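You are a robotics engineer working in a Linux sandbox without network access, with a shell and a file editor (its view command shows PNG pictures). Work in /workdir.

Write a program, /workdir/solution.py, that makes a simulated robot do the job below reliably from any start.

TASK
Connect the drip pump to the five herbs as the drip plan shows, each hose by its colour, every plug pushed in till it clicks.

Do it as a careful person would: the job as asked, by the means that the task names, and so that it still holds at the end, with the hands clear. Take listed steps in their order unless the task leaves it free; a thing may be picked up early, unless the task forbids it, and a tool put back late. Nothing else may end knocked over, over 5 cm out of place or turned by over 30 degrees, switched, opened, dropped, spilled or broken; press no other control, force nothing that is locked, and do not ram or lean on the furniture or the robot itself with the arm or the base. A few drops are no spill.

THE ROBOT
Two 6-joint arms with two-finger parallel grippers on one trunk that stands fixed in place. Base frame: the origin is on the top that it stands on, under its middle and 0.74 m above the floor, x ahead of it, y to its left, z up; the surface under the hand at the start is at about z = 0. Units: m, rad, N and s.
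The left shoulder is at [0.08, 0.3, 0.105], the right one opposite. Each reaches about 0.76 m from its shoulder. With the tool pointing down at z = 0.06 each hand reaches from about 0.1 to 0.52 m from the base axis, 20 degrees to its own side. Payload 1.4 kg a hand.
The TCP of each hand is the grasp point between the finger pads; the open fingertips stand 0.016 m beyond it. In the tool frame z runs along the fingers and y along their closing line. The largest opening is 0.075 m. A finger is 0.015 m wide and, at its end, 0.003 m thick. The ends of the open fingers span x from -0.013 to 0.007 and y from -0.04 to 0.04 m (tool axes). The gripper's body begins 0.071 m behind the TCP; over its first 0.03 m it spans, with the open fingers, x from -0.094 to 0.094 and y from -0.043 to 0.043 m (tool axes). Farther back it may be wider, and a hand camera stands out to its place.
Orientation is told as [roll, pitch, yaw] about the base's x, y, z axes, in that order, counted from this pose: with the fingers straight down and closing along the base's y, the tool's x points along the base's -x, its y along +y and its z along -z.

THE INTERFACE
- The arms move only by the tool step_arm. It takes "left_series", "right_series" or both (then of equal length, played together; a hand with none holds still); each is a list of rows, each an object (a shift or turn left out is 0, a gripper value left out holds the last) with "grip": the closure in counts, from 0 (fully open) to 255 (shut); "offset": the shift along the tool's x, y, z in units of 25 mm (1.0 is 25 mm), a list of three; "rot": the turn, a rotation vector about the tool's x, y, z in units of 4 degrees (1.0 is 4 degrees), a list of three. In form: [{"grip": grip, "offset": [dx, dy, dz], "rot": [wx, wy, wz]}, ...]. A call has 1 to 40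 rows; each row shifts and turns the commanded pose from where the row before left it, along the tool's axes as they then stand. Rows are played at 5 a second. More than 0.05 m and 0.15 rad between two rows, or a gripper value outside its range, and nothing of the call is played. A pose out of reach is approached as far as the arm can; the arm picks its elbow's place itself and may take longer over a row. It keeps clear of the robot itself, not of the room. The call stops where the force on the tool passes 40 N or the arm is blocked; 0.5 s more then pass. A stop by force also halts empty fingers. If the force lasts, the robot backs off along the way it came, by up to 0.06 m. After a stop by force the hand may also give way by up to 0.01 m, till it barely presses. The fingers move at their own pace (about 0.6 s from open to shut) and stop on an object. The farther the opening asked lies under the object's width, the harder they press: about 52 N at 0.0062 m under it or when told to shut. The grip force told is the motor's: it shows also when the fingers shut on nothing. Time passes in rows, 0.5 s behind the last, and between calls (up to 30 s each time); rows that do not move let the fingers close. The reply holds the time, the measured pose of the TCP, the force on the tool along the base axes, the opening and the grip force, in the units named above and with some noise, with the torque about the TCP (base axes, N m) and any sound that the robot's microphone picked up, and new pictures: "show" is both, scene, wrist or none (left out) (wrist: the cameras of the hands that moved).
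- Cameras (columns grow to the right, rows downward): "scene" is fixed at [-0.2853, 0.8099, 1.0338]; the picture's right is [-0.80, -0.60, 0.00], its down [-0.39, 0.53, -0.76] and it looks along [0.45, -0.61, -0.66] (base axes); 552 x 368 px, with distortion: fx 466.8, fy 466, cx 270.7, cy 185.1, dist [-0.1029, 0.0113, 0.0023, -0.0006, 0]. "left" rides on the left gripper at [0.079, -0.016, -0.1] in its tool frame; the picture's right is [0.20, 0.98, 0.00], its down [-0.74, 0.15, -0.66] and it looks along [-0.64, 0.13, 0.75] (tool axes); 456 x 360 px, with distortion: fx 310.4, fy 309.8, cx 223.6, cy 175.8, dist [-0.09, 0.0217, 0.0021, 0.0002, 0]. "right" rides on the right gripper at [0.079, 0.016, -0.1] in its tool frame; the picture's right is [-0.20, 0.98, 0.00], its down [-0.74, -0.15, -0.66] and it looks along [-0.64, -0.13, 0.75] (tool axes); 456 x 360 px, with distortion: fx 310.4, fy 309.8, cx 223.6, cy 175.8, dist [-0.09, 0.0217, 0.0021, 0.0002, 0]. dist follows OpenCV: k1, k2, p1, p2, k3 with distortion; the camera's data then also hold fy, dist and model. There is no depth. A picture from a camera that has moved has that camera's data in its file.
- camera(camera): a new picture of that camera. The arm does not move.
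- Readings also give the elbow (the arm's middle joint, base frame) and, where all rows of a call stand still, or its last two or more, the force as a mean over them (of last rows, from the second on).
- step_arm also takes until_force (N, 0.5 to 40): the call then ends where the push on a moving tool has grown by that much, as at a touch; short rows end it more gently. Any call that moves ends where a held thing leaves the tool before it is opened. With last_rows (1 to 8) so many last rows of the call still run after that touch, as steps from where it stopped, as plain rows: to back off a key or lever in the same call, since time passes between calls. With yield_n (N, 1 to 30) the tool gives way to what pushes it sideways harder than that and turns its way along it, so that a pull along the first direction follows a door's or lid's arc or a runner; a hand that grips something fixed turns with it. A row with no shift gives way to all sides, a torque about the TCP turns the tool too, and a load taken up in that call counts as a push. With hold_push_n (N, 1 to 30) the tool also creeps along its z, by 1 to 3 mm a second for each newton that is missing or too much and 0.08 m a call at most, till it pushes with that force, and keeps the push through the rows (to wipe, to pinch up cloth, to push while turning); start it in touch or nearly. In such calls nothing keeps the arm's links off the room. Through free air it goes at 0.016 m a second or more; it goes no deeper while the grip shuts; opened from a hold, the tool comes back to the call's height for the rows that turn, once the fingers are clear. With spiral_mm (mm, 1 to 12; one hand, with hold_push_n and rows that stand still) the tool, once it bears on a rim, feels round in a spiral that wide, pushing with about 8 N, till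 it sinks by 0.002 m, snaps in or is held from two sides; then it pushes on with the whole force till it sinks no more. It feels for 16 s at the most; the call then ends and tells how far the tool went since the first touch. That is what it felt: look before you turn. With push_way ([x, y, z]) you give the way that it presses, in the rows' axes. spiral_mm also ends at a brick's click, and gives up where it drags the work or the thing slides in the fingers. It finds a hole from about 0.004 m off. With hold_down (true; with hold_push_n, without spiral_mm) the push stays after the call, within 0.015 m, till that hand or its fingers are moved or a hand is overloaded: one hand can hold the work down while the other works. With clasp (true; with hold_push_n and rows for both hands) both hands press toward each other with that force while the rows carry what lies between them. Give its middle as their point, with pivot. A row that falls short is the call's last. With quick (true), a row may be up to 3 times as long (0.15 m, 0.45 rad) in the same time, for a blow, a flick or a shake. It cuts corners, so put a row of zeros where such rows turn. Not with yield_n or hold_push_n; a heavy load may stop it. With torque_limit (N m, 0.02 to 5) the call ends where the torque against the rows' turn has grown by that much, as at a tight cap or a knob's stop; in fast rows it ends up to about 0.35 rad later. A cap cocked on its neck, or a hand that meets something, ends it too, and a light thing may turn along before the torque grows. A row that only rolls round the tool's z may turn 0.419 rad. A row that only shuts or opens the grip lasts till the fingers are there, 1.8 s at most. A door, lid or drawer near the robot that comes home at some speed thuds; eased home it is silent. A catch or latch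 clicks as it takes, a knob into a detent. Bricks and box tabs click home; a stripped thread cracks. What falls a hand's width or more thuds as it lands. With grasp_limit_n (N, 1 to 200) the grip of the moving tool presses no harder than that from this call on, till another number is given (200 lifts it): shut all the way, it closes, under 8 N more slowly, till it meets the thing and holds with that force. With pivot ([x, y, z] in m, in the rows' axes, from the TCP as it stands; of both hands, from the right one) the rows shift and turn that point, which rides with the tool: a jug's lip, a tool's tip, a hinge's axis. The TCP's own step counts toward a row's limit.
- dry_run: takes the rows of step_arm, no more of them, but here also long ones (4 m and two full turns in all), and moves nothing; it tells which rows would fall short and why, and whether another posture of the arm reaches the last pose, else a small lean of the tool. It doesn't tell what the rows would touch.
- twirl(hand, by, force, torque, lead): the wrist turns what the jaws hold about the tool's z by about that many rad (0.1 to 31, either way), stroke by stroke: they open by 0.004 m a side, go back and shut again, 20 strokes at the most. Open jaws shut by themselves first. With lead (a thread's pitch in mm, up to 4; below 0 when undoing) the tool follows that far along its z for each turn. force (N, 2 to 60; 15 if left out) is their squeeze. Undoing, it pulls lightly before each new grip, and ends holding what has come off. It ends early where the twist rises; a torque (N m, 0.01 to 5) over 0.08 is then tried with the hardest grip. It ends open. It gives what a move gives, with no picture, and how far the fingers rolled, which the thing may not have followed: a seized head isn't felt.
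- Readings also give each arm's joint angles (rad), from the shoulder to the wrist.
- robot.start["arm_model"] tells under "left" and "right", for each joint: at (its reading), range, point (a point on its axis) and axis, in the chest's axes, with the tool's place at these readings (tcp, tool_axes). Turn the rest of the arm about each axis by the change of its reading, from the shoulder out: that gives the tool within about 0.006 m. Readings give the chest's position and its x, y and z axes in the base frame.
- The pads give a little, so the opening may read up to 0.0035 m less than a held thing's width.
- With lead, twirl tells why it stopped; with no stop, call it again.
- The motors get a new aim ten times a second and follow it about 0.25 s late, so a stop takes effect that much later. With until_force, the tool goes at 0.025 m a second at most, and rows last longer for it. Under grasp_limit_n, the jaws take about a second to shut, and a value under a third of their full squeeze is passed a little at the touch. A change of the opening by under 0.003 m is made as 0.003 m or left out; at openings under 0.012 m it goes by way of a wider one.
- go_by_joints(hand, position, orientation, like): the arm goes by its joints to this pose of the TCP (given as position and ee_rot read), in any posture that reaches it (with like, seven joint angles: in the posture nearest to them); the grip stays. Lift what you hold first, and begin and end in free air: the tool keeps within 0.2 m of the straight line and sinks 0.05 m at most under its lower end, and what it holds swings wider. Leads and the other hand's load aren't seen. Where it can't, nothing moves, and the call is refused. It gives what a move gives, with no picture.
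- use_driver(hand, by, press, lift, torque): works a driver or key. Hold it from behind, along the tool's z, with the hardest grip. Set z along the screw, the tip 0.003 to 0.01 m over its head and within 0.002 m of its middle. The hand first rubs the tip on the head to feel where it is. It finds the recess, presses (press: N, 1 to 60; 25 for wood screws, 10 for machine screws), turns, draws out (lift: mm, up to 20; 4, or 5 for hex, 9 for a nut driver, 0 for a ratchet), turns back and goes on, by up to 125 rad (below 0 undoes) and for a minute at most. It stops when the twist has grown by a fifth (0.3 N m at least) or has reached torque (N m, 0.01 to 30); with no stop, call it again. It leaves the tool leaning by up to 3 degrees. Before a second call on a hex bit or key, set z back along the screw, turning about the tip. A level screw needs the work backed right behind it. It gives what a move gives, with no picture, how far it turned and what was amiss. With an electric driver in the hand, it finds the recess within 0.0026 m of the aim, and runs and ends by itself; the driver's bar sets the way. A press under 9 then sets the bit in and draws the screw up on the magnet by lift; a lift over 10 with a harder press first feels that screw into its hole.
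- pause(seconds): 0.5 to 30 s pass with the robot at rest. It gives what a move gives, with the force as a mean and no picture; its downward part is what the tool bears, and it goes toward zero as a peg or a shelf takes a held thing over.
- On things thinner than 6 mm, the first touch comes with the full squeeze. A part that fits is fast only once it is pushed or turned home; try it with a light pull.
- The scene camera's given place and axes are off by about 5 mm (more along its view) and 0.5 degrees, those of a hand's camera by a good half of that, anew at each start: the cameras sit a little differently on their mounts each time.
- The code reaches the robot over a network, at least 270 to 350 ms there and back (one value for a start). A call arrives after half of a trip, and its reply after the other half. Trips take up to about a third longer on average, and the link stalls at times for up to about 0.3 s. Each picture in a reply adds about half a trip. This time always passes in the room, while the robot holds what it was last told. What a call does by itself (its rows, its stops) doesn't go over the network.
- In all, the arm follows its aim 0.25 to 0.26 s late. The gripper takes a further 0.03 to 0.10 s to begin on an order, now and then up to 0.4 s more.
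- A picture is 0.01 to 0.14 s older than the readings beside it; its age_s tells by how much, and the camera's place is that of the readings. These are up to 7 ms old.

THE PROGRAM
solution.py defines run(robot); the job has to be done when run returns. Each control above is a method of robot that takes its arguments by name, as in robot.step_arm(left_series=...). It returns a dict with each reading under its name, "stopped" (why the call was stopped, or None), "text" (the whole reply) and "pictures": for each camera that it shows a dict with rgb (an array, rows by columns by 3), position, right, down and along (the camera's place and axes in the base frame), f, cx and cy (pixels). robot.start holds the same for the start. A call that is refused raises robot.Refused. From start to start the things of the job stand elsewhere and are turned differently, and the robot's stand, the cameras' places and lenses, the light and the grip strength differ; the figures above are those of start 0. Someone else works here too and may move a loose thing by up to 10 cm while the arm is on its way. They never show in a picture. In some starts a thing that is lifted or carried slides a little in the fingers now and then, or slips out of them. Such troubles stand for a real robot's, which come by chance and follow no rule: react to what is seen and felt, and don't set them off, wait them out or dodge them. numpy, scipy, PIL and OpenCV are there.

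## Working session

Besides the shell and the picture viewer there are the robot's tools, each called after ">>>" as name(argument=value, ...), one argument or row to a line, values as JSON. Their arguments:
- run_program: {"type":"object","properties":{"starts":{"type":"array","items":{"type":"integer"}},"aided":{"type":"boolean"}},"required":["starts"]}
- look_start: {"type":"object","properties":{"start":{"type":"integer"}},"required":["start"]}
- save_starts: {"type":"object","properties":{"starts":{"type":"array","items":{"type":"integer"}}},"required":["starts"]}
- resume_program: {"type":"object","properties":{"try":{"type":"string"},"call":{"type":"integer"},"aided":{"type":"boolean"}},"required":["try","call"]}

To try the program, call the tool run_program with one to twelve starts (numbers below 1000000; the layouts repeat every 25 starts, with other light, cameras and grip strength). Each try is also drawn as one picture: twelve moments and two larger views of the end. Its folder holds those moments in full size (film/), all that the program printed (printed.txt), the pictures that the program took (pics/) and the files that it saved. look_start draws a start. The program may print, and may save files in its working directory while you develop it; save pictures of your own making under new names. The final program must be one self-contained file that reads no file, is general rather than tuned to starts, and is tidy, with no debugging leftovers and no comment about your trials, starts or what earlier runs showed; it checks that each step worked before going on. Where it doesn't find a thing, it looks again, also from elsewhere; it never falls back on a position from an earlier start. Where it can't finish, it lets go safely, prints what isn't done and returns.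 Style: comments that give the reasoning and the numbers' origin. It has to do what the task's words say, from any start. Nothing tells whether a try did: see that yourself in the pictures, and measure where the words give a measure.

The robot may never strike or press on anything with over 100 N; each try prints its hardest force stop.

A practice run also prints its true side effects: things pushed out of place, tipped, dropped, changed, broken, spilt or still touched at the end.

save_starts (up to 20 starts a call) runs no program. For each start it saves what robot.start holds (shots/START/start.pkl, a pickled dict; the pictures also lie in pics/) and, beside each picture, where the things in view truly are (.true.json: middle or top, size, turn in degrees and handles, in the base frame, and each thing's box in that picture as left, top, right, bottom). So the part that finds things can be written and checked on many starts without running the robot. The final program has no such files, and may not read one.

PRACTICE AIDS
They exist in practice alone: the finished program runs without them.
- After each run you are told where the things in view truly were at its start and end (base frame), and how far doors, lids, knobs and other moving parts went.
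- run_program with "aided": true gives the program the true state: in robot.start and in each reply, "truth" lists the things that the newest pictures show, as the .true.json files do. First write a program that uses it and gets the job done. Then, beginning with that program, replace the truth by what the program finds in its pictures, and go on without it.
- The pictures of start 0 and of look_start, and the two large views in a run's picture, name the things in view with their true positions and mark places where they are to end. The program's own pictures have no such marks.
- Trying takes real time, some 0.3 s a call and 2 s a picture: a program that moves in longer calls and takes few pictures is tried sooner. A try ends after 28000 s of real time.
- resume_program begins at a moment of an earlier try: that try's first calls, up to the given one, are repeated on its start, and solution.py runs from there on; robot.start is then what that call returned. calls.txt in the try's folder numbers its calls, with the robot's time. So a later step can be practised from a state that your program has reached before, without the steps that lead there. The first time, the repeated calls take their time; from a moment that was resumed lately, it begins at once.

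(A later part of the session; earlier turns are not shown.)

```bash
cd /workdir && cp -r src old/src_028 && cat src/10_head.py src/20_arm.py src/40_calib.py src/50_motion.py
```

```text
"""Connect the drip pump to the herbs as the drip plan shows.

The arms' readings are off by degrees, so the program first calibrates each arm against what
its hand camera sees. It then reads the plan and takes the plugs one by one: find, grasp, line
up with the socket in the hand camera, push till it clicks, check.

Units are m, rad and N. "True" poses are calibrated ones; "read" poses are the robot's own.
"""
import contextlib
import itertools
import pickle  #DBG

import cv2
import numpy as np
from scipy.optimize import least_squares
from scipy.spatial.transform import Rotation

import builtins  #DBG
def print(*a): builtins.print(*a, file=open("dbg.txt", "a"))  #DBG
UP = np.array([0.0, 0.0, 1.0])

# The parts' sizes, measured in calibrated hand-camera pictures.
BARREL_R, BARREL_HALF = 0.008, 0.014    # a plug's coloured barrel; its middle is the plug's origin
PIN_R, PIN_END = 0.003, 0.026           # the brass pin ahead of it
COLLAR_R, COLLAR_END = 0.004, 0.0218    # the black collar behind it
HOSE_R, HOSE_LENGTH = 0.003, 0.43
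SOCKET_Z, PANEL_TOP = 0.050, 0.10       # pump and racks stand in one row, their fronts flush
# Places along that row, to the left of the pump's middle: outlets 1 to 5, then the six pots.
OUTLETS = [0.08, 0.04, 0.0, -0.04, -0.08]
POTS = [0.38, 0.28, 0.18, -0.18, -0.28, -0.38]
SOCKETS = np.array(OUTLETS + POTS)

# Hose colours as (log R/G, log B/G) once the grey table is made neutral; brass reads as yellow.
CHROMA = {"red": (1.15, -0.12), "green": (-0.35, -0.68), "blue": (-0.5, 0.45),
          "yellow": (0.2, -1.0)}
COLOURS = list(CHROMA) + ["white"]

# A finger's front edge slopes by 42 degrees. With the hand leaning back that much from the plug,
# the finger stays behind the barrel's front and the hand's body clears the pump's tank.
TILT = np.radians(41)


class Trouble(Exception):
    """A step did not work out; the caller decides whether to try again."""


@contextlib.contextmanager
def tolerating(consequence):
    """Tell of any Trouble in the block, with what follows from it, and carry on after the block."""
    try:
        yield
    except Trouble as trouble:
        print(f"{consequence}: {trouble}.")


# ---------------------------------------------------------------------------- geometry

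POINTING_DOWN = np.diag([-1.0, 1.0, -1.0])


def turn(vector):
    return cv2.Rodrigues(np.asarray(vector, float))[0]


def turn_vector(matrix):
    return Rotation.from_matrix(matrix).as_rotvec()


def wrap(angle):
    return (angle + np.pi) % (2 * np.pi) - np.pi


def heading(yaw, pitch=0.0):
    return np.array([np.cos(yaw) * np.cos(pitch), np.sin(yaw) * np.cos(pitch), np.sin(pitch)])


def hand_axes(yaw, tilt, roll=0.0):
    """Tool axes with the fingers tilted from straight down toward yaw, rolled about that heading."""
    return turn(yaw * UP) @ turn([roll, 0, 0]) @ turn([0, -tilt, 0]) @ POINTING_DOWN


class Panel:
    """The common front of the pump and the racks."""

    def __init__(self, x, y, yaw):
        self.middle = np.array([x, y, SOCKET_Z])
        self.yaw = yaw
        self.inward = heading(yaw)
        self.left = heading(yaw + np.pi / 2)
        self.seated = {}                # the colour of the plug in each socket that has one

    def socket(self, index):
        return self.middle + np.multiply.outer(SOCKETS[index], self.left)

    def gap(self, points):
        """How far points lie in front of the panel."""
        return (self.middle - points) @ self.inward

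    def clearance(self, points):
        """Distance to the panel, to the tank and plants (9 mm behind it, 0.19 m high) and to the
        plan's board (0.1 m behind it)."""
        gap, z = self.gap(points), points[..., 2]
        return np.min([np.maximum(gap, z - PANEL_TOP), np.maximum(gap + 0.009, z - 0.19),
                       gap + 0.1], axis=0)

    def plug_clearance(self, points):
        """Distance to the seated plugs, which stand out by 0.045 m with the hose's stiff end."""
        ahead = np.maximum(self.gap(points) - 0.045 + BARREL_R, 0)
        return min((np.linalg.norm([ahead, (points - self.socket(index)) @ self.left,
                                    points[:, 2] - SOCKET_Z], axis=0).min() - BARREL_R
                    for index in self.seated), default=1.0)


# ---------------------------------------------------------------------------- arms

class Arm:
    """One arm's kinematics, calibration and latest readings."""

    JOINTS = [0, 1, 3, 4, 5, 6]         # the readings' third joint is a dummy
    # The calibration, as prior and spread: six joint offsets, a shift of the whole arm, the
    # camera's shift and turn on its mount, and for the wrist's pitch and yaw the sag per N m and
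    # the play that the hand's weight takes up.
    PRIOR = np.r_[np.zeros(15), np.radians([0.4, 1.0, 1.0, 0.5])]
    SPREAD = np.r_[np.radians([0.7, 0.5, 1.2, 2.5, 2.5, 3.0]), 0.012, 0.006, 0.006,
                   [0.003] * 3, np.radians([0.3] * 3), np.radians([0.2, 0.5, 0.3, 0.2])]
    # Measured: the joints give like springs (N m per rad), and friction makes each trail its
    # command by a fixed angle.
    STIFFNESS = np.array([250, 250, 250, 15, 17, 15])
    FRICTION = np.array([0.0007, 0.002, 0.0015, 0.007, 0.007, 0.007])
    # Under a push the wrist's pitch and yaw bend further than they read (rad per N m).
    FLEX = np.radians([0, 0, 0, 0.25, 0.7, 0])

    def __init__(self, start, name):
        self.name = name
        self.side = 1 if name == "left" else -1
        model, chest = start["arm_model"][name], np.array(start["chest position"])
        self.zero = np.array(model["at"])[self.JOINTS]
        self.limits = np.array(model["range"])[self.JOINTS]
        self.points = np.array(model["point"])[self.JOINTS] + chest
        axes = np.array(model["axis"])[self.JOINTS]
        self.axes = axes / np.linalg.norm(axes, axis=1, keepdims=True)
        self.tcp = np.array(model["tcp"]) + chest
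        self.tool = Rotation.from_matrix(np.array(model["tool_axes"]).T).as_matrix()
        self.calibration = self.PRIOR.copy()
        self.table_colour = None
        self.parked = False
        self.note(start)
        self.aim_at_reading()

    def aim_at_reading(self):
        self.command, self.aim = self.q, self.read      # as joints, and as the pose rows start from
        self.slack = np.zeros(6)        # how far each joint trails its command through friction

    def note(self, reply):
        self.opening = reply[self.name + "_finger_gap"]
        self.read = (np.array(reply[self.name + "_position"]),
                     Rotation.from_euler("xyz", reply[self.name + "_ee_rot"]).as_matrix()
                     @ POINTING_DOWN)
        # The pose is told more finely than the joints, so these are refined to agree with it.
        q = np.array(reply[self.name + "_joint angles"])[self.JOINTS]
        miss, jacobian = self.miss(q, *self.read)
        self.q = q + np.linalg.solve(jacobian.T @ jacobian + 2e-5 * np.eye(6), jacobian.T @ miss)
        self.force = np.array(reply.get(self.name + "_mean force", reply[self.name + "_ft_force"]))  #DBG

    def chain(self, q):
        """The TCP's place and axes, and a point on and the direction of each joint's axis."""
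        axes, shift = np.eye(3), np.zeros(3)
        points, directions = np.empty((6, 3)), np.empty((6, 3))
        for i in range(6):
            points[i], directions[i] = axes @ self.points[i] + shift, axes @ self.axes[i]
            axes = axes @ turn(self.axes[i] * (q[i] - self.zero[i]))
            shift = points[i] - axes @ self.points[i]
        return axes @ self.tcp + shift, axes @ self.tool, points, directions

    def wrist_load(self, q):
        """The weight's torque on the wrist's pitch and yaw joints, from rough link masses."""
        place, axes, points, directions = self.chain(q)
        masses = np.array([0.45, 0.4, 0.6])
        centres = np.array([(points[3] + points[4]) / 2, points[5], place + axes @ [-0.04, 0, -0.11]])
        return np.array([np.cross(masses[j - 3:] @ (centres[j - 3:] - points[j]), -9.8 * UP)
                         @ directions[j] for j in (3, 4)])

    @staticmethod
    def joint_error(load, calibration):
        error = calibration[:6].copy()
        error[3:5] += calibration[15:17] * load + calibration[17:19] * np.tanh(load / 0.05)
        return error

    def true_pose(self, q):
        place, axes, _, _ = self.chain(q + self.joint_error(self.wrist_load(q), self.calibration))
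        return place + self.calibration[6:9], axes

    @property
    def pose(self):
        return self.true_pose(self.q)

    def miss(self, q, place, axes):
        """What posture q lacks of a pose, and the Jacobian; turns count with a lever of 0.1 m."""
        at, now, points, directions = self.chain(q)
        return (np.r_[place - at, 0.1 * turn_vector(axes @ now.T)],
                np.vstack([np.cross(directions, at - points).T, 0.1 * directions.T]))

    def solve(self, place, axes, q, margin=0.04):
        """Joint readings that give this true pose, or come nearest to it, and the miss left."""
        q = np.array(q, float)
        low, high = self.limits[:, 0] + margin, self.limits[:, 1] - margin
        low[2] = 0.3                    # a straight elbow is a singularity
        for step in range(40):
            if step % 3 == 0:
                error = self.joint_error(self.wrist_load(q), self.calibration)
            miss, jacobian = self.miss(q + error, place - self.calibration[6:9], axes)
            pull = jacobian.T @ miss
            jacobian[:, ((q <= low) & (pull < 0)) | ((q >= high) & (pull > 0))] = 0
            change = np.linalg.solve(jacobian.T @ jacobian + 2e-5 * np.eye(6), jacobian.T @ miss)
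            size = np.abs(change).max()
            q = np.clip(q + change * 0.5 / max(size, 0.5), low, high)
            if size < 2e-4 and step % 3 == 0:
                break
        return q, np.linalg.norm(miss)

    def bearing(self, place):
        return np.arctan2(place[1] - self.points[0, 1], place[0] - self.points[0, 0])

    def reach(self, place, axes):
        """As solve, from a posture that faces the place with the wrist turned toward the goal."""
        bearing, forward = self.bearing(place), axes[:, 2] - axes[:, 0]
        twist = wrap(np.arctan2(forward[1], forward[0]) - bearing)
        return self.solve(place, axes, [bearing * self.axes[0, 2], 0.3, 1.7, 1.0, 1.57,
                                        np.clip(twist * self.side, -2, 2)])

    def outline(self, q, opening):
        """Points on the hand's outline: the fingertips first, then the rest."""
        place, axes, points, directions = self.chain(
            q + self.joint_error(self.wrist_load(q), self.calibration))
        half = opening / 2
        corners = [(0.007, half + 0.003, 0.016), (-0.005, half + 0.003, 0.016),
                   (-0.025, half + 0.008, -0.009), (-0.049, half + 0.014, -0.027),
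                   (0.007, half + 0.012, -0.02), (0.007, 0.043, -0.06), (0.01, 0.043, -0.09),
                   (-0.09, 0.043, -0.06), (-0.094, 0.043, -0.1), (-0.075, 0.03, -0.19)]
        local = [(x, s * y, z) for x, y, z in corners for s in (1, -1)]
        # The camera is a 25 mm cube on a stalk.
        local += [(0.085 + x, y - 0.017 * self.side, -0.105 + z)
                  for x, z in ((0.015, 0.012), (0.015, -0.015)) for y in (-0.013, 0.013)]
        # The wrist's yaw motor sticks out 0.055 m along its axis.
        motor = points[4] + 0.055 * self.side * directions[4] + 0.03 * np.r_[np.eye(3), -np.eye(3)]
        return np.vstack([place + np.array(local) @ axes.T, motor]) + self.calibration[6:9]


# ---------------------------------------------------------------------------- calibration

class Adjustment:
    """Fits the arms' calibrations and the panel's place to the plugs and sockets seen in many
    views. The plugs fix the table's plane, the sockets' spacing fixes the scale, and the open
    fingertips tie each camera to its hand."""

    def __init__(self, arms, views, panel):
        self.arms, self.views, self.panel = arms, views, panel
        self.rings = [find_rings(view) for view in views]
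        self.tips = [find_fingertips(view) if view.opening > 0.07 else None for view in views]
        self.ring_marks = [(np.zeros(0, int), np.zeros((0, 2))) for _ in views]
        self.plug_marks = [[] for _ in views]
        self.plugs = []
        seen = [(i, plug) for i, view in enumerate(views) for colour in COLOURS
                for plug in find_plugs(view, colour, Panel(panel.middle[0] + 0.05, 0, 0))
                if plug.whole and plug.barrel > 0.7 and plug.range < 0.55]
        # Uncalibrated views agree within 0.12 m, and a hose's two ends lie far wider apart.
        for i, plug in sorted(seen, key=lambda item: item[1].range):
            same = [k for k, other in enumerate(self.plugs) if other.colour == plug.colour
                    and np.linalg.norm(other.place - plug.place) < 0.12]
            if not same:
                self.plugs.append(plug)
            self.plug_marks[i].append((same[0] if same else len(self.plugs) - 1, plug.pixel))

    def match_rings(self):
        """Place the row of sockets by vote, then name each ring seen."""
        hits = [view.hit(rings, SOCKET_Z * UP) for view, rings in zip(self.views, self.rings) if len(rings)]
        if sum(map(len, hits)) < 12:
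            raise Trouble("too few sockets were seen")
        x = np.median(np.vstack(hits)[:, 0])
        best = None
        for yaw in np.radians(np.arange(-12, 12.1, 1.5)):
            panel = Panel(x, 0, yaw)
            points = np.vstack([view.hit(rings, panel.middle, panel.inward)
                                for view, rings in zip(self.views, self.rings) if len(rings)])
            along = (points[np.abs(points[:, 2] - SOCKET_Z) < 0.02] - panel.middle) @ panel.left
            for shift in np.arange(-0.2, 0.2, 0.003):
                off = np.abs(along[:, None] - shift - SOCKETS).min(axis=1)
                votes = np.maximum(1 - off / 0.015, 0).sum()
                if best is None or votes > best[0]:
                    best = (votes, Panel(*(panel.middle + shift * panel.left)[:2], yaw))
        self.panel = best[1]
        self.name_rings(0.018)

    def name_rings(self, tolerance):
        sockets = self.panel.socket(slice(None))
        for i, (view, rings) in enumerate(zip(self.views, self.rings)):
            if len(rings):
                points = view.hit(rings, self.panel.middle, self.panel.inward)
                off = np.linalg.norm(points[:, None] - sockets, axis=2)
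                near = off.min(axis=1) < tolerance
                self.ring_marks[i] = (off.argmin(axis=1)[near], rings[near])

    def fit(self, *losses):
        """Returns the median error in pixels of each arm's views."""
        size = len(Arm.PRIOR)
        count = size * len(self.arms)
        prior = np.r_[np.tile(Arm.PRIOR, len(self.arms)), self.panel.middle[:2],
                      self.panel.yaw, np.ravel([[*plug.place[:2], BARREL_R] for plug in self.plugs])]
        # A plug may lie on another hose, so its height is only nearly known.
        spread = np.r_[np.tile(Arm.SPREAD, len(self.arms)), 0.1, 0.1, 0.1,
                       np.tile([0.2, 0.2, 0.0006], len(self.plugs))]
        values = prior.copy()
        values[:count] = np.concatenate([arm.calibration for arm in self.arms])
        posed = {}

        def errors(values):
            sockets = Panel(*values[count:count + 3]).socket(slice(None))
            plugs = values[count + 3:].reshape(-1, 3)
            result = []
            for view, marks, (names, rings), tips in zip(self.views, self.plug_marks, self.ring_marks,
                                                         self.tips):
                calibration = values[size * self.arms.index(view.arm):][:size]
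                if posed.get(view) != calibration.tobytes():
                    posed[view] = calibration.tobytes()
                    view.calibrate(calibration)
                points = [sockets[names]] + [plugs[k] for k, _ in marks]
                pixels = [rings] + [pixel for _, pixel in marks]
                if tips is not None:
                    points.append(view.tool[0] + FINGERTIPS @ view.tool[1].T)
                    pixels.append(tips)
                result.append((view.project(np.vstack(points)) - np.vstack(pixels)).ravel())
            return result

        # Marks are good to half a pixel; the robust loss drops a plug that was moved meanwhile.
        for loss in losses:
            values = least_squares(lambda v: np.r_[np.concatenate(errors(v)) / 0.5, (v - prior) / spread],
                                   values, x_scale=np.minimum(spread, 0.01), loss=loss, f_scale=2.5,
                                   max_nfev=15, ftol=1e-4).x
        for k, arm in enumerate(self.arms):
            arm.calibration = values[size * k:size * (k + 1)]
        self.panel = Panel(*values[count:count + 3])
        for plug, place in zip(self.plugs, values[count + 3:].reshape(-1, 3)):
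            plug.place = place
        left = errors(values)
        return [np.median(np.abs(np.concatenate([e for e, view in zip(left, self.views) if view.arm is arm])))
                for arm in self.arms]

    def run(self):
        self.fit("linear", "soft_l1", "cauchy")
        self.match_rings()
        self.fit("soft_l1", "cauchy")
        self.name_rings(0.005)
        return self.fit("cauchy")


# ---------------------------------------------------------------------------- motion

OPEN, SHUT = 0, 255


def grip_for(opening):
    return int(round(255 * (1 - opening / 0.075)))


class Rig:
    """Moves the arms through true poses, clear of the table and the panel, and takes pictures."""

    def __init__(self, robot):
        self.robot = robot
        self.arms = [Arm(robot.start, name) for name in ("left", "right")]
        self.panel = Panel(0.41, 0.0, 0.0)      # a cautious bound until it has been seen
        self.reply = robot.start
        self.heard = ""
        self.tether = None              # where the hose in hand is plugged in, and its free length
        self.log, self.tag = [], ""  #DBG

    def other(self, arm):
        return self.arms[1 - self.arms.index(arm)]

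    def take(self, reply):
        self.reply = reply
        self.heard += "".join(line for line in reply["text"].splitlines() if line.startswith("heard"))
        for arm in self.arms:
            arm.note(reply)
        self.record()  #DBG
        return reply

    def step(self, arm, rows, **options):
        try:
            return self.take(self.robot.step_arm(**{arm.name + "_series": rows}, **options))
        except self.robot.Refused as refusal:
            self.reset_aim(arm)
            raise Trouble(f"the robot refused a move: {refusal}") from refusal

    def record(self):  #DBG
        self.log.append(dict(self.reply, aims=[a.aim for a in self.arms], commands=[a.command for a in self.arms], slacks=[a.slack for a in self.arms], cals=[a.calibration.copy() for a in self.arms], tabs=[a.table_colour for a in self.arms], panel=(*self.panel.middle[:2], self.panel.yaw), tag=getattr(self, "tag", "")))  #DBG
  #DBG
    @staticmethod
    def rows(start, goal, step, turn_step):
        """Rows of at most these lengths that lead straight from one read pose to another."""
        (place, axes), rows = start, []
        rotation = turn_vector(axes.T @ goal[1])
        count = int(max(np.linalg.norm(goal[0] - place) / step, np.linalg.norm(rotation) / turn_step)) + 1
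        for _ in range(count):
            rows.append({"offset": (axes.T @ (goal[0] - place) / count / 0.025).tolist(),
                         "rot": (rotation / count / np.radians(4)).tolist()})
            axes = axes @ turn(rotation / count)
        return rows

    def follow(self, arm, path, grip=None, rest=0, look=False, step=0.045, **options):
        """Command these postures in turn, in rows of at most step; rest adds rows that stand still.
        With look, it returns the hand camera's View."""
        rows, arm.parked = [], False
        for q in path:
            goal = arm.chain(q)[:2]
            rows += self.rows(arm.aim, goal, step, 0.14)
            arm.slack = np.clip(arm.slack + q - arm.command, -Arm.FRICTION, Arm.FRICTION)
            arm.command, arm.aim = q, goal
        rows = rows + [{} for _ in range(rest)] or [{}]
        if grip is not None:
            rows[0]["grip"] = grip
        while rows:
            now, rows = rows[:40], rows[40:]
            reply = self.step(arm, now, show="wrist" if look and not rows else "none", **options)
            if reply["stopped"] or "out of reach" in reply["text"]:
                self.reset_aim(arm)
                raise Trouble(f"the {arm.name} arm {reply['stopped'] or 'fell short of its goal'}")
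        return self.look(arm) if look else None

    def admits(self, arm, path):
        """Whether the robot, which knows its own shape, would follow this path to its end."""
        poses = [arm.aim] + [arm.chain(q)[:2] for q in path[::-1 - len(path) // 40][::-1]]
        rows = [row for start, goal in zip(poses, poses[1:]) for row in self.rows(start, goal, 1, 4)]
        try:
            return "fall short" not in self.robot.dry_run(**{arm.name + "_series": rows})["text"]
        except self.robot.Refused:      # longer than it will think through
            return False

    def look(self, arm):
        pictures = self.reply["pictures"]
        if arm.name not in pictures:
            pictures = self.robot.camera(camera=arm.name)["pictures"]
            self.reply = dict(self.reply, pictures=pictures); self.record()  #DBG
        return View(pictures[arm.name], arm)

    def reset_aim(self, arm):
        """Rows are relative to a commanded pose that the robot doesn't tell, and a stop changes it.
        One absolute move, to where the hand is, makes it known again."""
        reply = self.reply
        arm.aim_at_reading()
        try:
            self.take(self.robot.go_by_joints(hand=arm.name, position=reply[arm.name + "_position"],
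                                              orientation=reply[arm.name + "_ee_rot"],
                                              like=reply[arm.name + "_joint angles"]))
        except self.robot.Refused as refusal:
            print(f"The {arm.name} arm's aim stays as it is: {refusal}")

    def clearance(self, arm, q, opening=0.03):
        """The hand's least distances from the panel and the robot's three feet, and from the table."""
        points = arm.outline(q, opening)
        feet = [(a.points[0, :2], 0.06) for a in self.arms] + [(np.zeros(2), 0.045)]
        room = min(np.maximum(np.linalg.norm(points[:, :2] - middle, axis=1) - radius,
                              points[:, 2] - 0.16).min() for middle, radius in feet)
        return min(self.panel.clearance(points).min(), room), points[:, 2].min()

    def line(self, arm, q, place, axes, spacing=0.02):
        """Joint readings along a straight line from posture q to a true pose."""
        start, start_axes = arm.true_pose(q)
        rotation = turn_vector(axes @ start_axes.T)
        count = int(max(np.linalg.norm(place - start) / spacing, np.linalg.norm(rotation) / 0.13)) + 1
        path = []
        for share in np.arange(1, count + 1) / count:
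            q, _ = arm.solve(start + share * (place - start), turn(share * rotation) @ start_axes, q)
            path.append(q)
        return path

    def slide(self, arm, place, axes, **options):
        """A straight move to a true pose; the hand ends a few millimetres short."""
        return self.follow(arm, self.line(arm, arm.q, place, axes, spacing=0.04), **options)

    def settle(self, arm, place, axes, tolerance=0.001, tries=3):
        """A short straight move to a true pose, with each joint's friction taken up first, repeated
        till the readings agree. Returns what is still missing."""
        for attempt in range(tries):
            path = self.line(arm, arm.q, place, axes)
            move = path[-1] - arm.q
            # Joints that are right to about 0.2 mm at the fingers are left alone.
            wanted = np.abs(move) > [0.0006, 0.0006, 0.0006, 0.0012, 0.0012, 0.008]
            lead = arm.command - arm.q + wanted * (Arm.FRICTION * np.sign(move) - arm.slack)
            self.follow(arm, [q + lead for q in [arm.q] + path], rest=2)
            now, now_axes = arm.pose
            miss = place - now
            if np.linalg.norm(miss) > 0.003: print("      settle", np.round(miss * 1000, 1), np.round(np.degrees(turn_vector(axes @ now_axes.T)), 1), np.round(arm.force))  #DBG
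            if np.linalg.norm(miss) < tolerance or np.linalg.norm(miss) > 0.008 and attempt:
                break                   # there, or blocked
        return miss

    def sweep(self, arm, start, goal, straight):
        """Postures from start to goal, by the joints; with straight, the TCP keeps to a line."""
        ends = arm.true_pose(start)[0], arm.true_pose(goal)[0]
        count = int(max(np.abs(goal - start).max() / 0.12, np.linalg.norm(ends[1] - ends[0]) / 0.04)) + 1
        path = []
        for share in np.arange(1, count + 1) / count:
            q = start + share * (goal - start)
            if straight:
                q, _ = arm.solve(ends[0] + share * (ends[1] - ends[0]), arm.true_pose(q)[1], q)
            path.append(q)
        return path

    def raised(self, arm, q, height, room=0.035):
        """The posture near q with the hand at least that high, and that far back from the panel."""
        place, axes = arm.true_pose(q)
        points = arm.outline(q, 0.03)
        shift = (max(0.0, height - points[:, 2].min()) * UP
                 - max(0.0, room - self.panel.clearance(points).min()) * self.panel.inward)
        return arm.solve(place + shift, axes, q)[0]

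    def route(self, arm, goal, height=0.08):
        """A path to a posture, or None: up and back from the panel, across at a height that clears
        the seated plugs, then down."""
        if np.abs(arm.command - arm.q).max() > 0.04:    # the aim drifts by about 1 mm a call
            self.reset_aim(arm)
        first, last = self.raised(arm, arm.q, height), self.raised(arm, goal, height)
        middle = arm.reach(np.array([0.26, 0.2 * arm.side, 0.15]), hand_axes(0, np.radians(25)))[0]
        tight = []
        for stops, straight in (([], True), ([], False), ([middle], True), ([middle], False)):
            stops = [first] + stops + [last]
            across = [q for a, b in zip(stops, stops[1:]) for q in self.sweep(arm, a, b, straight)]
            room, lowest = np.min([self.clearance(arm, q) for q in across], axis=0)
            if room < 0.002 or lowest < 0.02 or not all(self.within_tether(arm.true_pose(q)[0]) for q in across):
                print("   no route", round(room, 3), round(lowest, 3))  #DBG
                continue
            path = self.sweep(arm, arm.q, first, True) + across + self.sweep(arm, last, goal, True)
            path = [q for before, q in zip([arm.q] + path, path) if np.abs(q - before).max() > 1e-3] or [goal]
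            spare = min(room - 0.012, lowest - height + 0.015)
            if spare < 0:
                tight.append((spare, path))
            elif self.admits(arm, path):
                return path
            else: print("   not admitted", self.tag)  #DBG
        if tight: print("   tight route", [round(float(o[0]), 3) for o in tight])  #DBG
        return next((path for _, path in sorted(tight, key=lambda option: -option[0])
                     if self.admits(arm, path)), None)

    def within_tether(self, places, slack=0.0):
        if not self.tether:
            return np.ones(np.shape(places)[:-1], bool)
        anchor, length = self.tether
        return np.linalg.norm(places - anchor, axis=-1) < length - slack

    def travel(self, arm, goal, height=0.08, **options):
        self.park(self.other(arm))
        path = self.route(arm, goal, height)
        if not path:
            raise Trouble(f"the {arm.name} arm has no clear way")
        return self.follow(arm, path, **options)

    def park(self, arm):
        """Swing an arm aside, stretched so far that its elbow leaves the middle too."""
        if not arm.parked:
            aside = arm.reach(np.array([0.2, 0.54 * arm.side, 0.19]), hand_axes(1.0 * arm.side, 0.4))[0]
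            path = self.route(arm, aside, 0.09)
            if not path:
                raise Trouble(f"the {arm.name} arm has no clear way aside")
            self.follow(arm, path)
            arm.parked = True
```

```bash
cd /workdir && cat src/30_vision.py src/35_plan.py
```

```text
# ---------------------------------------------------------------------------- pictures

class View:
    """A picture with its camera's true pose."""

    def __init__(self, picture, arm=None):
        self.rgb = picture["rgb"]
        self.height, self.width = self.rgb.shape[:2]
        self.matrix = np.array([[picture["f"], 0, picture["cx"]], [0, picture["fy"], picture["cy"]],
                                [0, 0, 1.0]])
        self.focal = picture["f"]
        self.distortion = np.array(picture["dist"], float)
        axes = Rotation.from_matrix(np.array([picture[k] for k in ("right", "down", "along")]).T)
        self.read = (np.array(picture["position"], float), axes.as_matrix())
        self.place, self.axes = self.read
        self.arm = arm
        self._shades = self._slopes = None
        if arm:
            self.q, self.load, self.opening = arm.q, arm.wrist_load(arm.q), arm.opening
            self.plain_tool = arm.chain(arm.q)[:2]
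            self.calibrate(arm.calibration)

    def calibrate(self, calibration):
        """Work out where the hand and its camera truly were."""
        place, axes, _, _ = self.arm.chain(self.q + self.arm.joint_error(self.load, calibration))
        place = place + calibration[6:9]
        change = axes @ self.plain_tool[1].T
        self.tool = (place, axes)
        self.place = place + change @ (self.read[0] - self.plain_tool[0]) + axes @ calibration[9:12]
        self.axes = turn(axes @ calibration[12:15]) @ change @ self.read[1]

    def project(self, points):
        local = (np.atleast_2d(points) - self.place) @ self.axes
        x, y = (local[:, :2] / np.maximum(local[:, 2:], 1e-4)).T
        k1, k2, p1, p2, k3 = self.distortion
        r2 = np.minimum(x * x + y * y, 1.5)     # the lens model only holds within the picture
        radial = 1 + k1 * r2 + k2 * r2 ** 2 + k3 * r2 ** 3
        x, y = np.clip(x, -5, 5), np.clip(y, -5, 5)
        bent = np.c_[x * radial + 2 * p1 * x * y + p2 * (r2 + 2 * x * x),
                     y * radial + 2 * p2 * x * y + p1 * (r2 + 2 * y * y)]
        return bent * np.diag(self.matrix)[:2] + self.matrix[:2, 2]

    def rays(self, pixels):
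        flat = cv2.undistortPoints(np.asarray(pixels, float).reshape(-1, 1, 2), self.matrix,
                                   self.distortion).reshape(-1, 2)
        rays = np.c_[flat, np.ones(len(flat))] @ self.axes.T
        return rays / np.linalg.norm(rays, axis=1, keepdims=True)

    def hit(self, pixels, point, normal=UP):
        """Where the pixels' rays meet a plane; far away for rays that don't."""
        rays = self.rays(pixels)
        length = (point - self.place) @ normal / (rays @ normal + 1e-12)
        return self.place + rays * np.where(length > 0, length, 100.0)[:, None]

    def margin(self, pixels):
        """How far pixels lie inside the picture."""
        return np.minimum(pixels, [self.width - 1, self.height - 1] - pixels).min(axis=-1)

    def table_colour(self):
        """The colour of the bare table between the robot and the racks, if enough of it shows."""
        rows, columns = np.mgrid[2:self.height:4, 2:self.width:4].reshape(2, -1)
        points = self.hit(np.c_[columns, rows], np.zeros(3))
        on_table = (points[:, 0] > 0.1) & (points[:, 0] < 0.38) & (np.abs(points[:, 1]) < 0.5)
        colours = cv2.blur(self.rgb, (3, 3))[rows, columns][on_table] + 4.0
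        colours = colours[(colours.min(axis=1) > 65) & (colours.max(axis=1) < 1.5 * colours.min(axis=1))]
        return np.median(colours, axis=0) if len(colours) > 150 else None

    @property
    def shades(self):
        """For each hose colour, and for "dark", a map from 0 to 1 of how much a pixel is of it."""
        if self._shades is None:
            neutral = self.arm.table_colour if self.arm else self.table_colour()
            pixels = (cv2.GaussianBlur(self.rgb.astype(np.float32), (0, 0), 0.6) + 4) \
                / neutral.astype(np.float32)
            a, b = np.log(pixels[..., 0] / pixels[..., 1]), np.log(pixels[..., 2] / pixels[..., 1])
            value, saturation = pixels.max(axis=2), np.hypot(a, b)
            shades = {"dark": np.clip((0.6 - value) / 0.25, 0, 1)}
            for colour, (ca, cb) in CHROMA.items():
                # A pixel on an edge lies on the line from grey to the colour; wood and pots lie off it.
                size = np.hypot(ca, cb)
                share, off = (a * ca + b * cb) / size ** 2, np.abs(a * cb - b * ca) / size
                shades[colour] = (np.clip((share - 0.2) / 0.5, 0, 1)
                                  * np.clip((0.17 + 0.12 * share - off) / 0.08, 0, 1)
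                                  * np.clip((value - 0.15) / 0.1, 0, 1))
            # White is told from the table by being 1.5 times as bright as the table around it.
            grey = pixels.mean(axis=2)
            table = np.where((saturation < 0.15) & (grey > 0.55), grey, 1.0)[::4, ::4]
            table = cv2.medianBlur(np.clip(table * 100, 0, 255).astype(np.uint8), 27) / 100
            table = cv2.resize(table, (self.width, self.height))
            shades["white"] = (np.clip((grey / table - 1.05) / 0.25, 0, 1)
                               * np.clip((0.25 - saturation) / 0.1, 0, 1))
            self._shades = shades
        return self._shades

    def slopes(self, points, tangents):
        """At points of an outline, for each pose tried: how steeply each colour's logarithm changes
        per pixel across the outline (toward its right in the picture) and along it."""
        if self._slopes is None:
            image = cv2.GaussianBlur(np.log(self.rgb.astype(np.float32) + 25), (0, 0), 0.9)
            self._slopes = [cv2.Sobel(image, cv2.CV_32F, *order, scale=1 / 8) for order in ((1, 0), (0, 1))]
        pixels = self.project(points.reshape(-1, 3)).reshape(points.shape[:2] + (2,))
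        # The outline's direction hardly differs between the poses tried, so one set serves all.
        way = self.project(points[0] + 0.0005 * tangents) - pixels[0]
        way /= np.linalg.norm(way, axis=1, keepdims=True) + 1e-9
        right, down = (cv2.remap(slope, pixels.astype(np.float32), None, cv2.INTER_LINEAR)
                       for slope in self._slopes)
        return down * way[:, :1] - right * way[:, 1:], right * way[:, :1] + down * way[:, 1:]


def best_of(score, size, count=1500):
    """The vector that scores best under a unit normal prior cut off at 3, and its score. Edges give
    many narrow peaks, so this draws samples and narrows down on the best (cross-entropy search)."""
    random = np.random.default_rng(0)
    mean, covariance = np.zeros(size), np.eye(size)
    samples = np.zeros((0, size))
    for draw in (4 * count, count, count, count, count, count // 2, count // 2, count // 2):
        samples = np.vstack([samples, np.clip(random.multivariate_normal(mean, covariance, draw), -3, 3)])
        scores = score(samples)
        order = np.argsort(0.004 * np.square(samples).sum(axis=1) - scores)[:max(draw // 60, 20)]
        samples = samples[order]
        mean, covariance = samples[:10].mean(axis=0), 1.5 * np.cov(samples.T) + 1e-5 * np.eye(size)
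    return samples[0], scores[order[0]]


def find_fingertips(view):
    """Pixels of the open fingers' two tips, where they stand out against a bright ground."""
    value = cv2.GaussianBlur(view.rgb.max(axis=2).astype(np.float32), (0, 0), 0.6)
    tips = []
    for column, row in view.project(view.tool[0] + FINGERTIPS @ view.tool[1].T).round().astype(int):
        patch = cv2.resize(value[row - 16:row + 24, column - 24:column + 24], None, fx=4, fy=4)
        dark, bright = np.percentile(patch, [5, 75])
        _, labels = cv2.connectedComponents((patch < (dark + bright) / 2).astype(np.uint8))
        finger = np.bincount(labels[-1], minlength=2)[1:].argmax() + 1
        rows, columns = np.nonzero(labels == finger)
        if bright < 1.4 * dark or len(rows) < 400 or rows.min() == 0:
            return None
        end = rows < rows.min() + 12
        tips.append((np.array([columns[end].mean(), rows[end].mean()]) + 0.5) / 4 - 0.5
                    + [column - 24, row - 16])
    return np.array(tips)


# What find_fingertips marks, in the tool frame: just inside each finger's rear corner.
FINGERTIPS = np.array([[0.006, -0.0388, 0.0152], [0.006, 0.0388, 0.0152]])


def find_rings(view):
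    """Pixels of the sockets' middles: bright ellipses with a dark hole in the middle."""
    grey = cv2.GaussianBlur(view.rgb.astype(np.float32).mean(axis=2), (0, 0), 0.6)
    groups = []
    for level in (45, 55, 70, 85, 105, 130, 160):       # the rings are metal and vary in brightness
        contours, tree = cv2.findContours((grey > level).astype(np.uint8), cv2.RETR_CCOMP,
                                          cv2.CHAIN_APPROX_NONE)
        for contour, (_, _, hole, parent) in zip(contours, tree[0] if contours else []):
            if parent >= 0 or hole < 0 or not 15 <= len(contour) <= 200:
                continue
            middle, (short, long), _ = cv2.fitEllipse(contour)
            if (short > 0.4 * long
                    and abs(cv2.contourArea(contour) / (np.pi * short * long / 4) - 1) < 0.06
                    and np.linalg.norm(contours[hole].reshape(-1, 2).mean(axis=0) - middle) < 0.1 * long):
                same = [g for g in groups if np.linalg.norm(np.subtract(g[0], middle)) < 3]
                if same:
                    same[0].append(middle)
                else:
                    groups.append([middle])
    return np.array([np.median(g, axis=0) for g in groups]).reshape(-1, 2)


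class Plug:
    """A plug's colour, the middle of its barrel and the way that its pin points."""

    def __init__(self, colour, place, axis):
        self.colour, self.place, self.axis = colour, place, axis

    @property
    def yaw(self):
        return np.arctan2(self.axis[1], self.axis[0])

    @property
    def pitch(self):
        return np.arcsin(self.axis[2])

    @property
    def aloft(self):
        """Whether it lies on other hoses or is held up by its own, which keeps the bends it is given."""
        return self.place[2] > 0.014 or abs(self.pitch) > 0.25

    def shifted(self, shift):
        return Plug(self.colour, self.place + shift, self.axis)


class PlugPatch:
    """The pixels around a plug in one view, to be compared with the plug's silhouette."""

    def __init__(self, view, colour, place):
        self.view, self.colour = view, colour
        self.pixel = np.linalg.norm(place - view.place) / view.focal       # its size at the plug
        column, row = view.project(place)[0].round().astype(int)
        reach = int(0.039 / self.pixel) + 2
        step = max(1, reach // 24)
        rows, columns = np.mgrid[row - reach:row + reach + 1:step,
                                 column - reach:column + reach + 1:step].reshape(2, -1)
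        inside = view.margin(np.c_[columns, rows]) >= 0
        rows, columns = rows[inside], columns[inside]
        self.rays = view.rays(np.c_[columns, rows]) if len(rows) else np.zeros((0, 3))
        seen = {name: shade[rows, columns] for name, shade in view.shades.items()}
        self.own, self.brass, self.dark = seen[colour], seen["yellow"], seen["dark"]
        # Fingers and other hoses may hide the plug, so their pixels tell little.
        hiding = [shade for name, shade in seen.items() if name not in (colour, "yellow")]
        self.weight = 1 - 0.8 * np.max(hiding, axis=0)

    def cover(self, place, axis, blur=0.5):
        """How much of each pixel the barrel, the pin, the collar and the hose's end take."""
        offset = self.view.place - place
        cosine = self.rays @ axis
        sine = np.sqrt(np.maximum(1 - cosine ** 2, 1e-6))
        across = np.abs(self.rays @ np.cross(offset, axis)) / sine
        along = (offset @ axis - cosine * (self.rays @ offset)) / sine

        def cylinder(start, end, radius, bevel):
            cap = np.sqrt(np.maximum((radius - bevel) ** 2 - across ** 2, 0)) * np.abs(cosine)
            side = across - radius + bevel
            ends = np.maximum((start + bevel) * sine - along, along - (end - bevel) * sine) - cap
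            outside = (np.hypot(np.maximum(side, 0), np.maximum(ends, 0))
                       + np.minimum(np.maximum(side, ends), 0) - bevel)
            return 1 / (1 + np.exp(np.clip(outside / (blur * self.pixel), -30, 30)))

        parts = [cylinder(BARREL_HALF, PIN_END, PIN_R, 0.002),
                 cylinder(-BARREL_HALF, BARREL_HALF, BARREL_R, 0.002),
                 cylinder(-COLLAR_END, -BARREL_HALF, COLLAR_R, 0.0005),
                 cylinder(-COLLAR_END - 0.006, -COLLAR_END, HOSE_R, 0.0005)]
        free = 1.0
        for i in range(4) if offset @ axis > 0 else range(3, -1, -1):     # nearer parts hide the rest
            parts[i], free = parts[i] * free, free * (1 - parts[i])
        return parts

    def misfit(self, place, axis, blur=0.5):
        pin, barrel, collar, hose = self.cover(place, axis, blur)
        if self.colour == "yellow":
            return np.r_[self.weight * (pin + barrel + hose - self.own), 0.7 * collar * (1 - self.dark)]
        return np.r_[self.weight * (barrel + hose - self.own), self.weight * (pin - self.brass),
                     0.7 * collar * (1 - self.dark)]

    def match(self, place, axis):
        """The shares of the barrel, the pin and the collar that have their colours."""
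        pin, barrel, collar, _ = self.cover(place, axis)
        return [part @ shade / max(part.sum(), 1.0)
                for part, shade in ((barrel, self.own), (pin, self.brass), (collar, self.dark))]


def find_plugs(view, colour, panel):
    """The plugs of one colour that lie on the table in this view."""
    # A barrel is where the colour is 16 mm wide; the hose is only 6 mm.
    width = cv2.distanceTransform((view.shades[colour] > 0.4).astype(np.uint8), cv2.DIST_L2, 5)
    smooth = cv2.GaussianBlur(width, (0, 0), 1.0)
    rows, columns = np.nonzero((smooth >= cv2.dilate(smooth, np.ones((5, 5)))) & (width > 1.5))
    if not len(rows):
        return []
    places = view.hit(np.c_[columns, rows], BARREL_R * UP)
    sizes = width[rows, columns] * ((places - view.place) @ view.axes[:, 2]) / view.focal / BARREL_R
    likely = ((sizes > 0.6) & (sizes < 1.6) & (panel.gap(places) > -0.015) & (places[:, 0] > -0.05)
              & (np.abs(places[:, 1]) < 0.7))
    plugs, tried = [], []
    for i in sorted(np.flatnonzero(likely), key=lambda i: -sizes[i]):
        if any(np.linalg.norm(places[i] - p) < 0.012 for p in tried):
            continue
        tried.append(places[i])
        patch = PlugPatch(view, colour, places[i])
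        yaw = min(np.radians(np.arange(0, 360, 20)),
                  key=lambda y: np.square(patch.misfit(places[i], heading(y), 1.0)).sum())
        fits = [least_squares(lambda v: patch.misfit(np.r_[v[:2], BARREL_R], heading(v[2])),
                              [*places[i][:2], y], x_scale=[0.002, 0.002, 0.1], max_nfev=12, ftol=1e-3)
                for y in (yaw, yaw + np.pi)]
        best = min(fits, key=lambda fit: fit.cost).x
        plug = Plug(colour, np.r_[best[:2], BARREL_R], heading(best[2]))
        plug.barrel, plug.pin, plug.collar = patch.match(plug.place, plug.axis)
        plug.view, plug.pixel = view, view.project(plug.place)[0]
        plug.whole = view.margin(view.project(
            plug.place + np.outer([PIN_END, -COLLAR_END], plug.axis))).min() > 0
        plug.range = np.linalg.norm(plug.place - view.place)
        if plug.barrel > 0.5 and max(plug.pin, plug.collar) > 0.2 \
                and all(np.linalg.norm(plug.place - p.place) > 0.015 for p in plugs):
            plugs.append(plug)
    return plugs


def locate_plug(views, guess):
    """The pose of a plug that may be off the table, from its silhouettes in several views, of which
    near ones count more. The first view shows it in line with the guess."""
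    sight = views[0].place - guess.place
    places = guess.place + np.outer((np.arange(BARREL_R, 0.1, 0.002) - guess.place[2]) / sight[2], sight)
    # On that line the barrel is where the other views have most of its colour.
    place = places[np.argmax(sum(
        cv2.remap(cv2.GaussianBlur(view.shades[guess.colour], (0, 0), 0.006 * view.focal / 0.28),
                  view.project(places)[None].astype(np.float32), None, cv2.INTER_LINEAR) for view in views[1:]))]
    patches = [PlugPatch(view, guess.colour, place) for view in views]

    def misfit(pose, blur=0.5):
        return np.concatenate([patch.misfit(pose[:3], heading(*pose[3:]), blur) * 0.001 / patch.pixel
                               for patch in patches])

    starts = [np.r_[place, np.radians([yaw, pitch])] for yaw in range(0, 360, 30) for pitch in (-60, -20, 20, 60)]
    pose = min((least_squares(misfit, start, x_scale=[0.002] * 3 + [0.1] * 2, max_nfev=15, ftol=1e-3)
                for start in sorted(starts, key=lambda start: np.square(misfit(start, 1.0)).sum())[:5]),
               key=lambda fit: fit.cost).x
    plug = Plug(guess.colour, pose[:3], heading(*pose[3:]))
    plug.view, plug.views = views[0], views
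    plug.shares = [patch.match(plug.place, plug.axis)[0] for patch in patches]
    return plug


def find_hose(view, colour, panel):
    """Short straight stretches of one hose on the table, as if they were plugs. The crowding of each
    is the area in square centimetres that other hoses and plugs take within the fingers' reach."""
    def on_table(shade):
        rows, columns = np.nonzero(shade > 0.4)
        points = view.hit(np.c_[columns, rows], HOSE_R * UP) if len(rows) else np.zeros((0, 3))
        return points[(panel.gap(points) > 0) & (np.linalg.norm(points - view.place, axis=1) < 0.45)]

    points = on_table(view.shades[colour])
    others = on_table(np.max([view.shades[other] for other in COLOURS if other != colour], axis=0))
    stretches = []
    for seed in points[::5]:
        if all(np.linalg.norm(seed - other.place) > 0.01 for other in stretches):
            near = points[np.linalg.norm(points - seed, axis=1) < 0.016]
            if len(near) > 30:
                spreads, directions = np.linalg.eigh(np.cov(near.T))
                if spreads[1] < 0.0028 ** 2 and spreads[2] > 0.008 ** 2:        # 6 by 32 mm
                    stretch = Plug(colour, near.mean(axis=0), directions[:, 2])
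                    stretch.crowding = 1.9 * np.sum(np.linalg.norm(others - stretch.place, axis=1) < 0.022) / len(near)
                    stretches.append(stretch)
    return stretches


def plug_outline(slope, held):
    """The edges that a plug shows from behind, where slope is the tangent of the angle between the
    line of sight and its axis. For each point: distance along the plug, radius, angle round it
    (0 faces the camera), whether it lies on the eight-sided barrel, and whether it runs lengthwise."""
    def arc(first, last, count):
        return np.radians(np.linspace(first, last, count))

    # The collar is a black cone.
    points = [(-BARREL_HALF, 0.0047, a, 0, 0) for a in arc(-105, 105, 17)]
    points += [(-COLLAR_END, HOSE_R, a, 0, 0) for a in arc(-90, 90, 11)]
    if held:                            # the glossy barrel mirrors the fingers; only its rear is clear
        return np.array(points + [(-0.0122, BARREL_R, a, 1, 0) for a in arc(0, 348, 30)]).T
    # The barrel's ends are bevelled; a steep view has the bevel's inner edge as its outline.
    points += [(*((0.0138, 0.0064) if slope * np.cos(a) > 0.72 else (0.0115, BARREL_R)), a, 1, 0)
               for a in arc(-75, 75, 15)]
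    points += [(*((-0.014, 0.0064) if slope * np.cos(a) < -0.89 else (-0.0122, BARREL_R)), a * side, 1, 0)
               for a in arc(100, 145 if slope < 0.6 else 125, 7) for side in (1, -1)]
    points += [(along, BARREL_R, a, 1, 1) for along in np.linspace(-0.009, 0.009, 6) for a in arc(-90, 90, 2)]
    if slope > 0.75:                    # the pin shows over the barrel
        points += [(PIN_END - 0.001, 0.0022, a, 0, 0) for a in arc(-70, 70, 9)]
        points += [(along, 0.0027, a, 0, 1) for along in (0.022, 0.0235) for a in arc(-90, 90, 2)]
    return np.array(points).T


def fit_plug(view, guess, spread, held=False):
    """A plug's pose from a close view from behind, by its edges, as the hand's shadow spoils its
    colour. spread is how far it may be from the guess: along, across, up, in yaw and in pitch.
    The result's quality is 0.45 to 0.7 for a plug in clear view and under 0.3 for none."""
    frame = turn(guess.yaw * UP) @ turn([0, -guess.pitch, 0])
    sight = guess.place - view.place
    sideways = np.cross(sight, guess.axis)
    along, radius, angle, barrel, lengthwise = plug_outline(
        np.linalg.norm(sideways) / max(sight @ guess.axis, 1e-3), held)
    sideways /= np.linalg.norm(sideways)
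    outward = np.outer(np.cos(angle), np.cross(sideways, guess.axis)) + np.outer(np.sin(angle), sideways)
    tangents = np.where(lengthwise[:, None], guess.axis, np.cross(guess.axis, outward))
    around = np.arctan2(outward @ frame[:, 2], outward @ frame[:, 1])

    def poses(samples):
        change = samples[:, :5] * spread
        return guess.place + change[:, :3] @ frame.T, heading(change[:, 3], change[:, 4]).T @ frame.T

    def score(samples):
        places, axes = poses(samples)
        # The sixth value rolls the barrel's eight flats.
        off_flat = (around + np.pi / 8 + 0.25 * samples[:, 5:]) % (np.pi / 4) - np.pi / 8
        eight = np.where(lengthwise, np.cos(np.pi / 8 - np.abs(off_flat)), np.cos(np.pi / 8) / np.cos(off_flat))
        square = outward - (axes @ outward.T)[..., None] * axes[:, None]
        points = (places[:, None] + axes[:, None] * along[:, None]
                  + square * (radius * np.where(barrel, eight, 1))[..., None])
        across, parallel = (np.linalg.norm(slope, axis=2) for slope in view.slopes(points, tangents))
        edge = np.maximum(across - parallel, 0)
        return (edge / (edge + 0.08)).mean(axis=1)

    best, quality = best_of(score, 6)
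    places, axes = poses(best[None])
    plug = Plug(guess.colour, places[0], axes[0])
    plug.quality = quality
    return plug


def fit_sockets(view, panel, sockets, spread):
    """How far these sockets lie from where they are expected, by their rings' outer (8.5 mm) and
    inner (3.5 mm) edges, and the share of those edges found. spread: inward, leftward, upward."""
    angle = np.radians(np.r_[np.arange(0, 360, 12), np.arange(0, 360, 30)])
    radius = np.r_[[0.0085] * 30, [0.0035] * 12]
    radial = np.outer(np.cos(angle), panel.left) + np.outer(np.sin(angle), UP)
    outline = (sockets[:, None] + radial * radius[:, None]).reshape(-1, 3)
    # Both edges are followed with the bright metal on the right.
    tangents = np.tile(np.cross(panel.inward, radial) * np.where(radius > 0.005, 1, -1)[:, None], (len(sockets), 1))
    frame = np.array([panel.inward, panel.left, UP])

    def score(samples):
        points = outline + (samples * spread @ frame)[:, None]
        across, lengthwise = (s.mean(axis=2) for s in view.slopes(points, tangents))
        edge = np.maximum(across - np.abs(lengthwise), 0)
        return (edge / (edge + 0.08)).mean(axis=1) * len(sockets)

    best, quality = best_of(score, 3, count=400)
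    return best * spread @ frame, quality


def read_plan(view, panel):
    """{colour: (outlet, pot)} as indices of SOCKETS, or None if the plan doesn't show clearly.

    The plan draws the pump as a dark bar with five outlets and, below it, the racks as two brown
    bars with three pots each, all in their real order. Each line starts and ends upright."""
    # Square-on picture of the board, 1 mm a pixel; its exact distance only changes the scale.
    left, height = np.meshgrid(np.arange(0.38, -0.38, -0.001), np.arange(0.46, 0.14, -0.001))
    points = ((panel.middle + 0.12 * panel.inward) * [1, 1, 0]
              + left[..., None] * panel.left + height[..., None] * UP)
    pixels = view.project(points.reshape(-1, 3)).reshape(*left.shape, 2).astype(np.float32)
    image = cv2.remap(view.rgb, pixels, None, cv2.INTER_LINEAR).astype(np.float32) + 4
    shown = view.margin(pixels) >= 0
    middle = image[120:230, 260:500][shown[120:230, 260:500]]
    if len(middle) < 5000:
        return None
    image /= np.percentile(middle, 70, axis=0)          # the paper becomes 1, 1, 1
    chroma, value = np.log(image[..., ::2] / image[..., 1:2]), image.mean(axis=2)

    def bars(mask, width, lettering):
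        """Boxes (left, top, width, height) of the level bars of about this width, from the left."""
        mask = cv2.morphologyEx((mask & shown).astype(np.uint8), cv2.MORPH_CLOSE, np.ones(lettering))
        mask = cv2.morphologyEx(mask, cv2.MORPH_OPEN, np.ones((15, 71)))
        return sorted(tuple(box[:4]) for box in cv2.connectedComponentsWithStats(mask)[2][1:]
                      if 0.9 < box[2] / width < 1.1 and box[3] < 60)

    pump = bars((value < 0.45) & (chroma[..., 0] < 0.1), 261, (1, 31))
    racks = bars((value < 0.55) & (chroma[..., 0] > 0.2), 127, (17, 17))
    if len(pump) != 1 or len(racks) != 2:
        return None

    def line_at(column, row):
        patch = np.s_[int(row) - 2:int(row) + 3, int(column) - 8:int(column) + 9]
        across, brightness = chroma[patch].mean(axis=0), value[patch].mean(axis=0)
        strongest = across[np.linalg.norm(across, axis=1).argmax()]
        if np.linalg.norm(strongest) > 0.25:
            return max(CHROMA, key=lambda c: strongest @ CHROMA[c] / np.linalg.norm(CHROMA[c]))
        return "white" if brightness.min() < 0.88 * brightness.max() else None     # by its outline

    x, y, width, height = pump[0]
    tops = [line_at(x + (k + 0.5) * width / 5, y + height + 9) for k in range(5)]
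    ends = [line_at(x + (k + 0.5) * width / 3, y - 10) for x, y, width, _ in racks for k in range(3)]
    print("plan", pump, racks, tops, ends)  #DBG
    if any(tops.count(colour) != 1 or ends.count(colour) != 1 for colour in COLOURS):
        return None
    return {colour: (tops.index(colour), len(OUTLETS) + ends.index(colour)) for colour in COLOURS}
```

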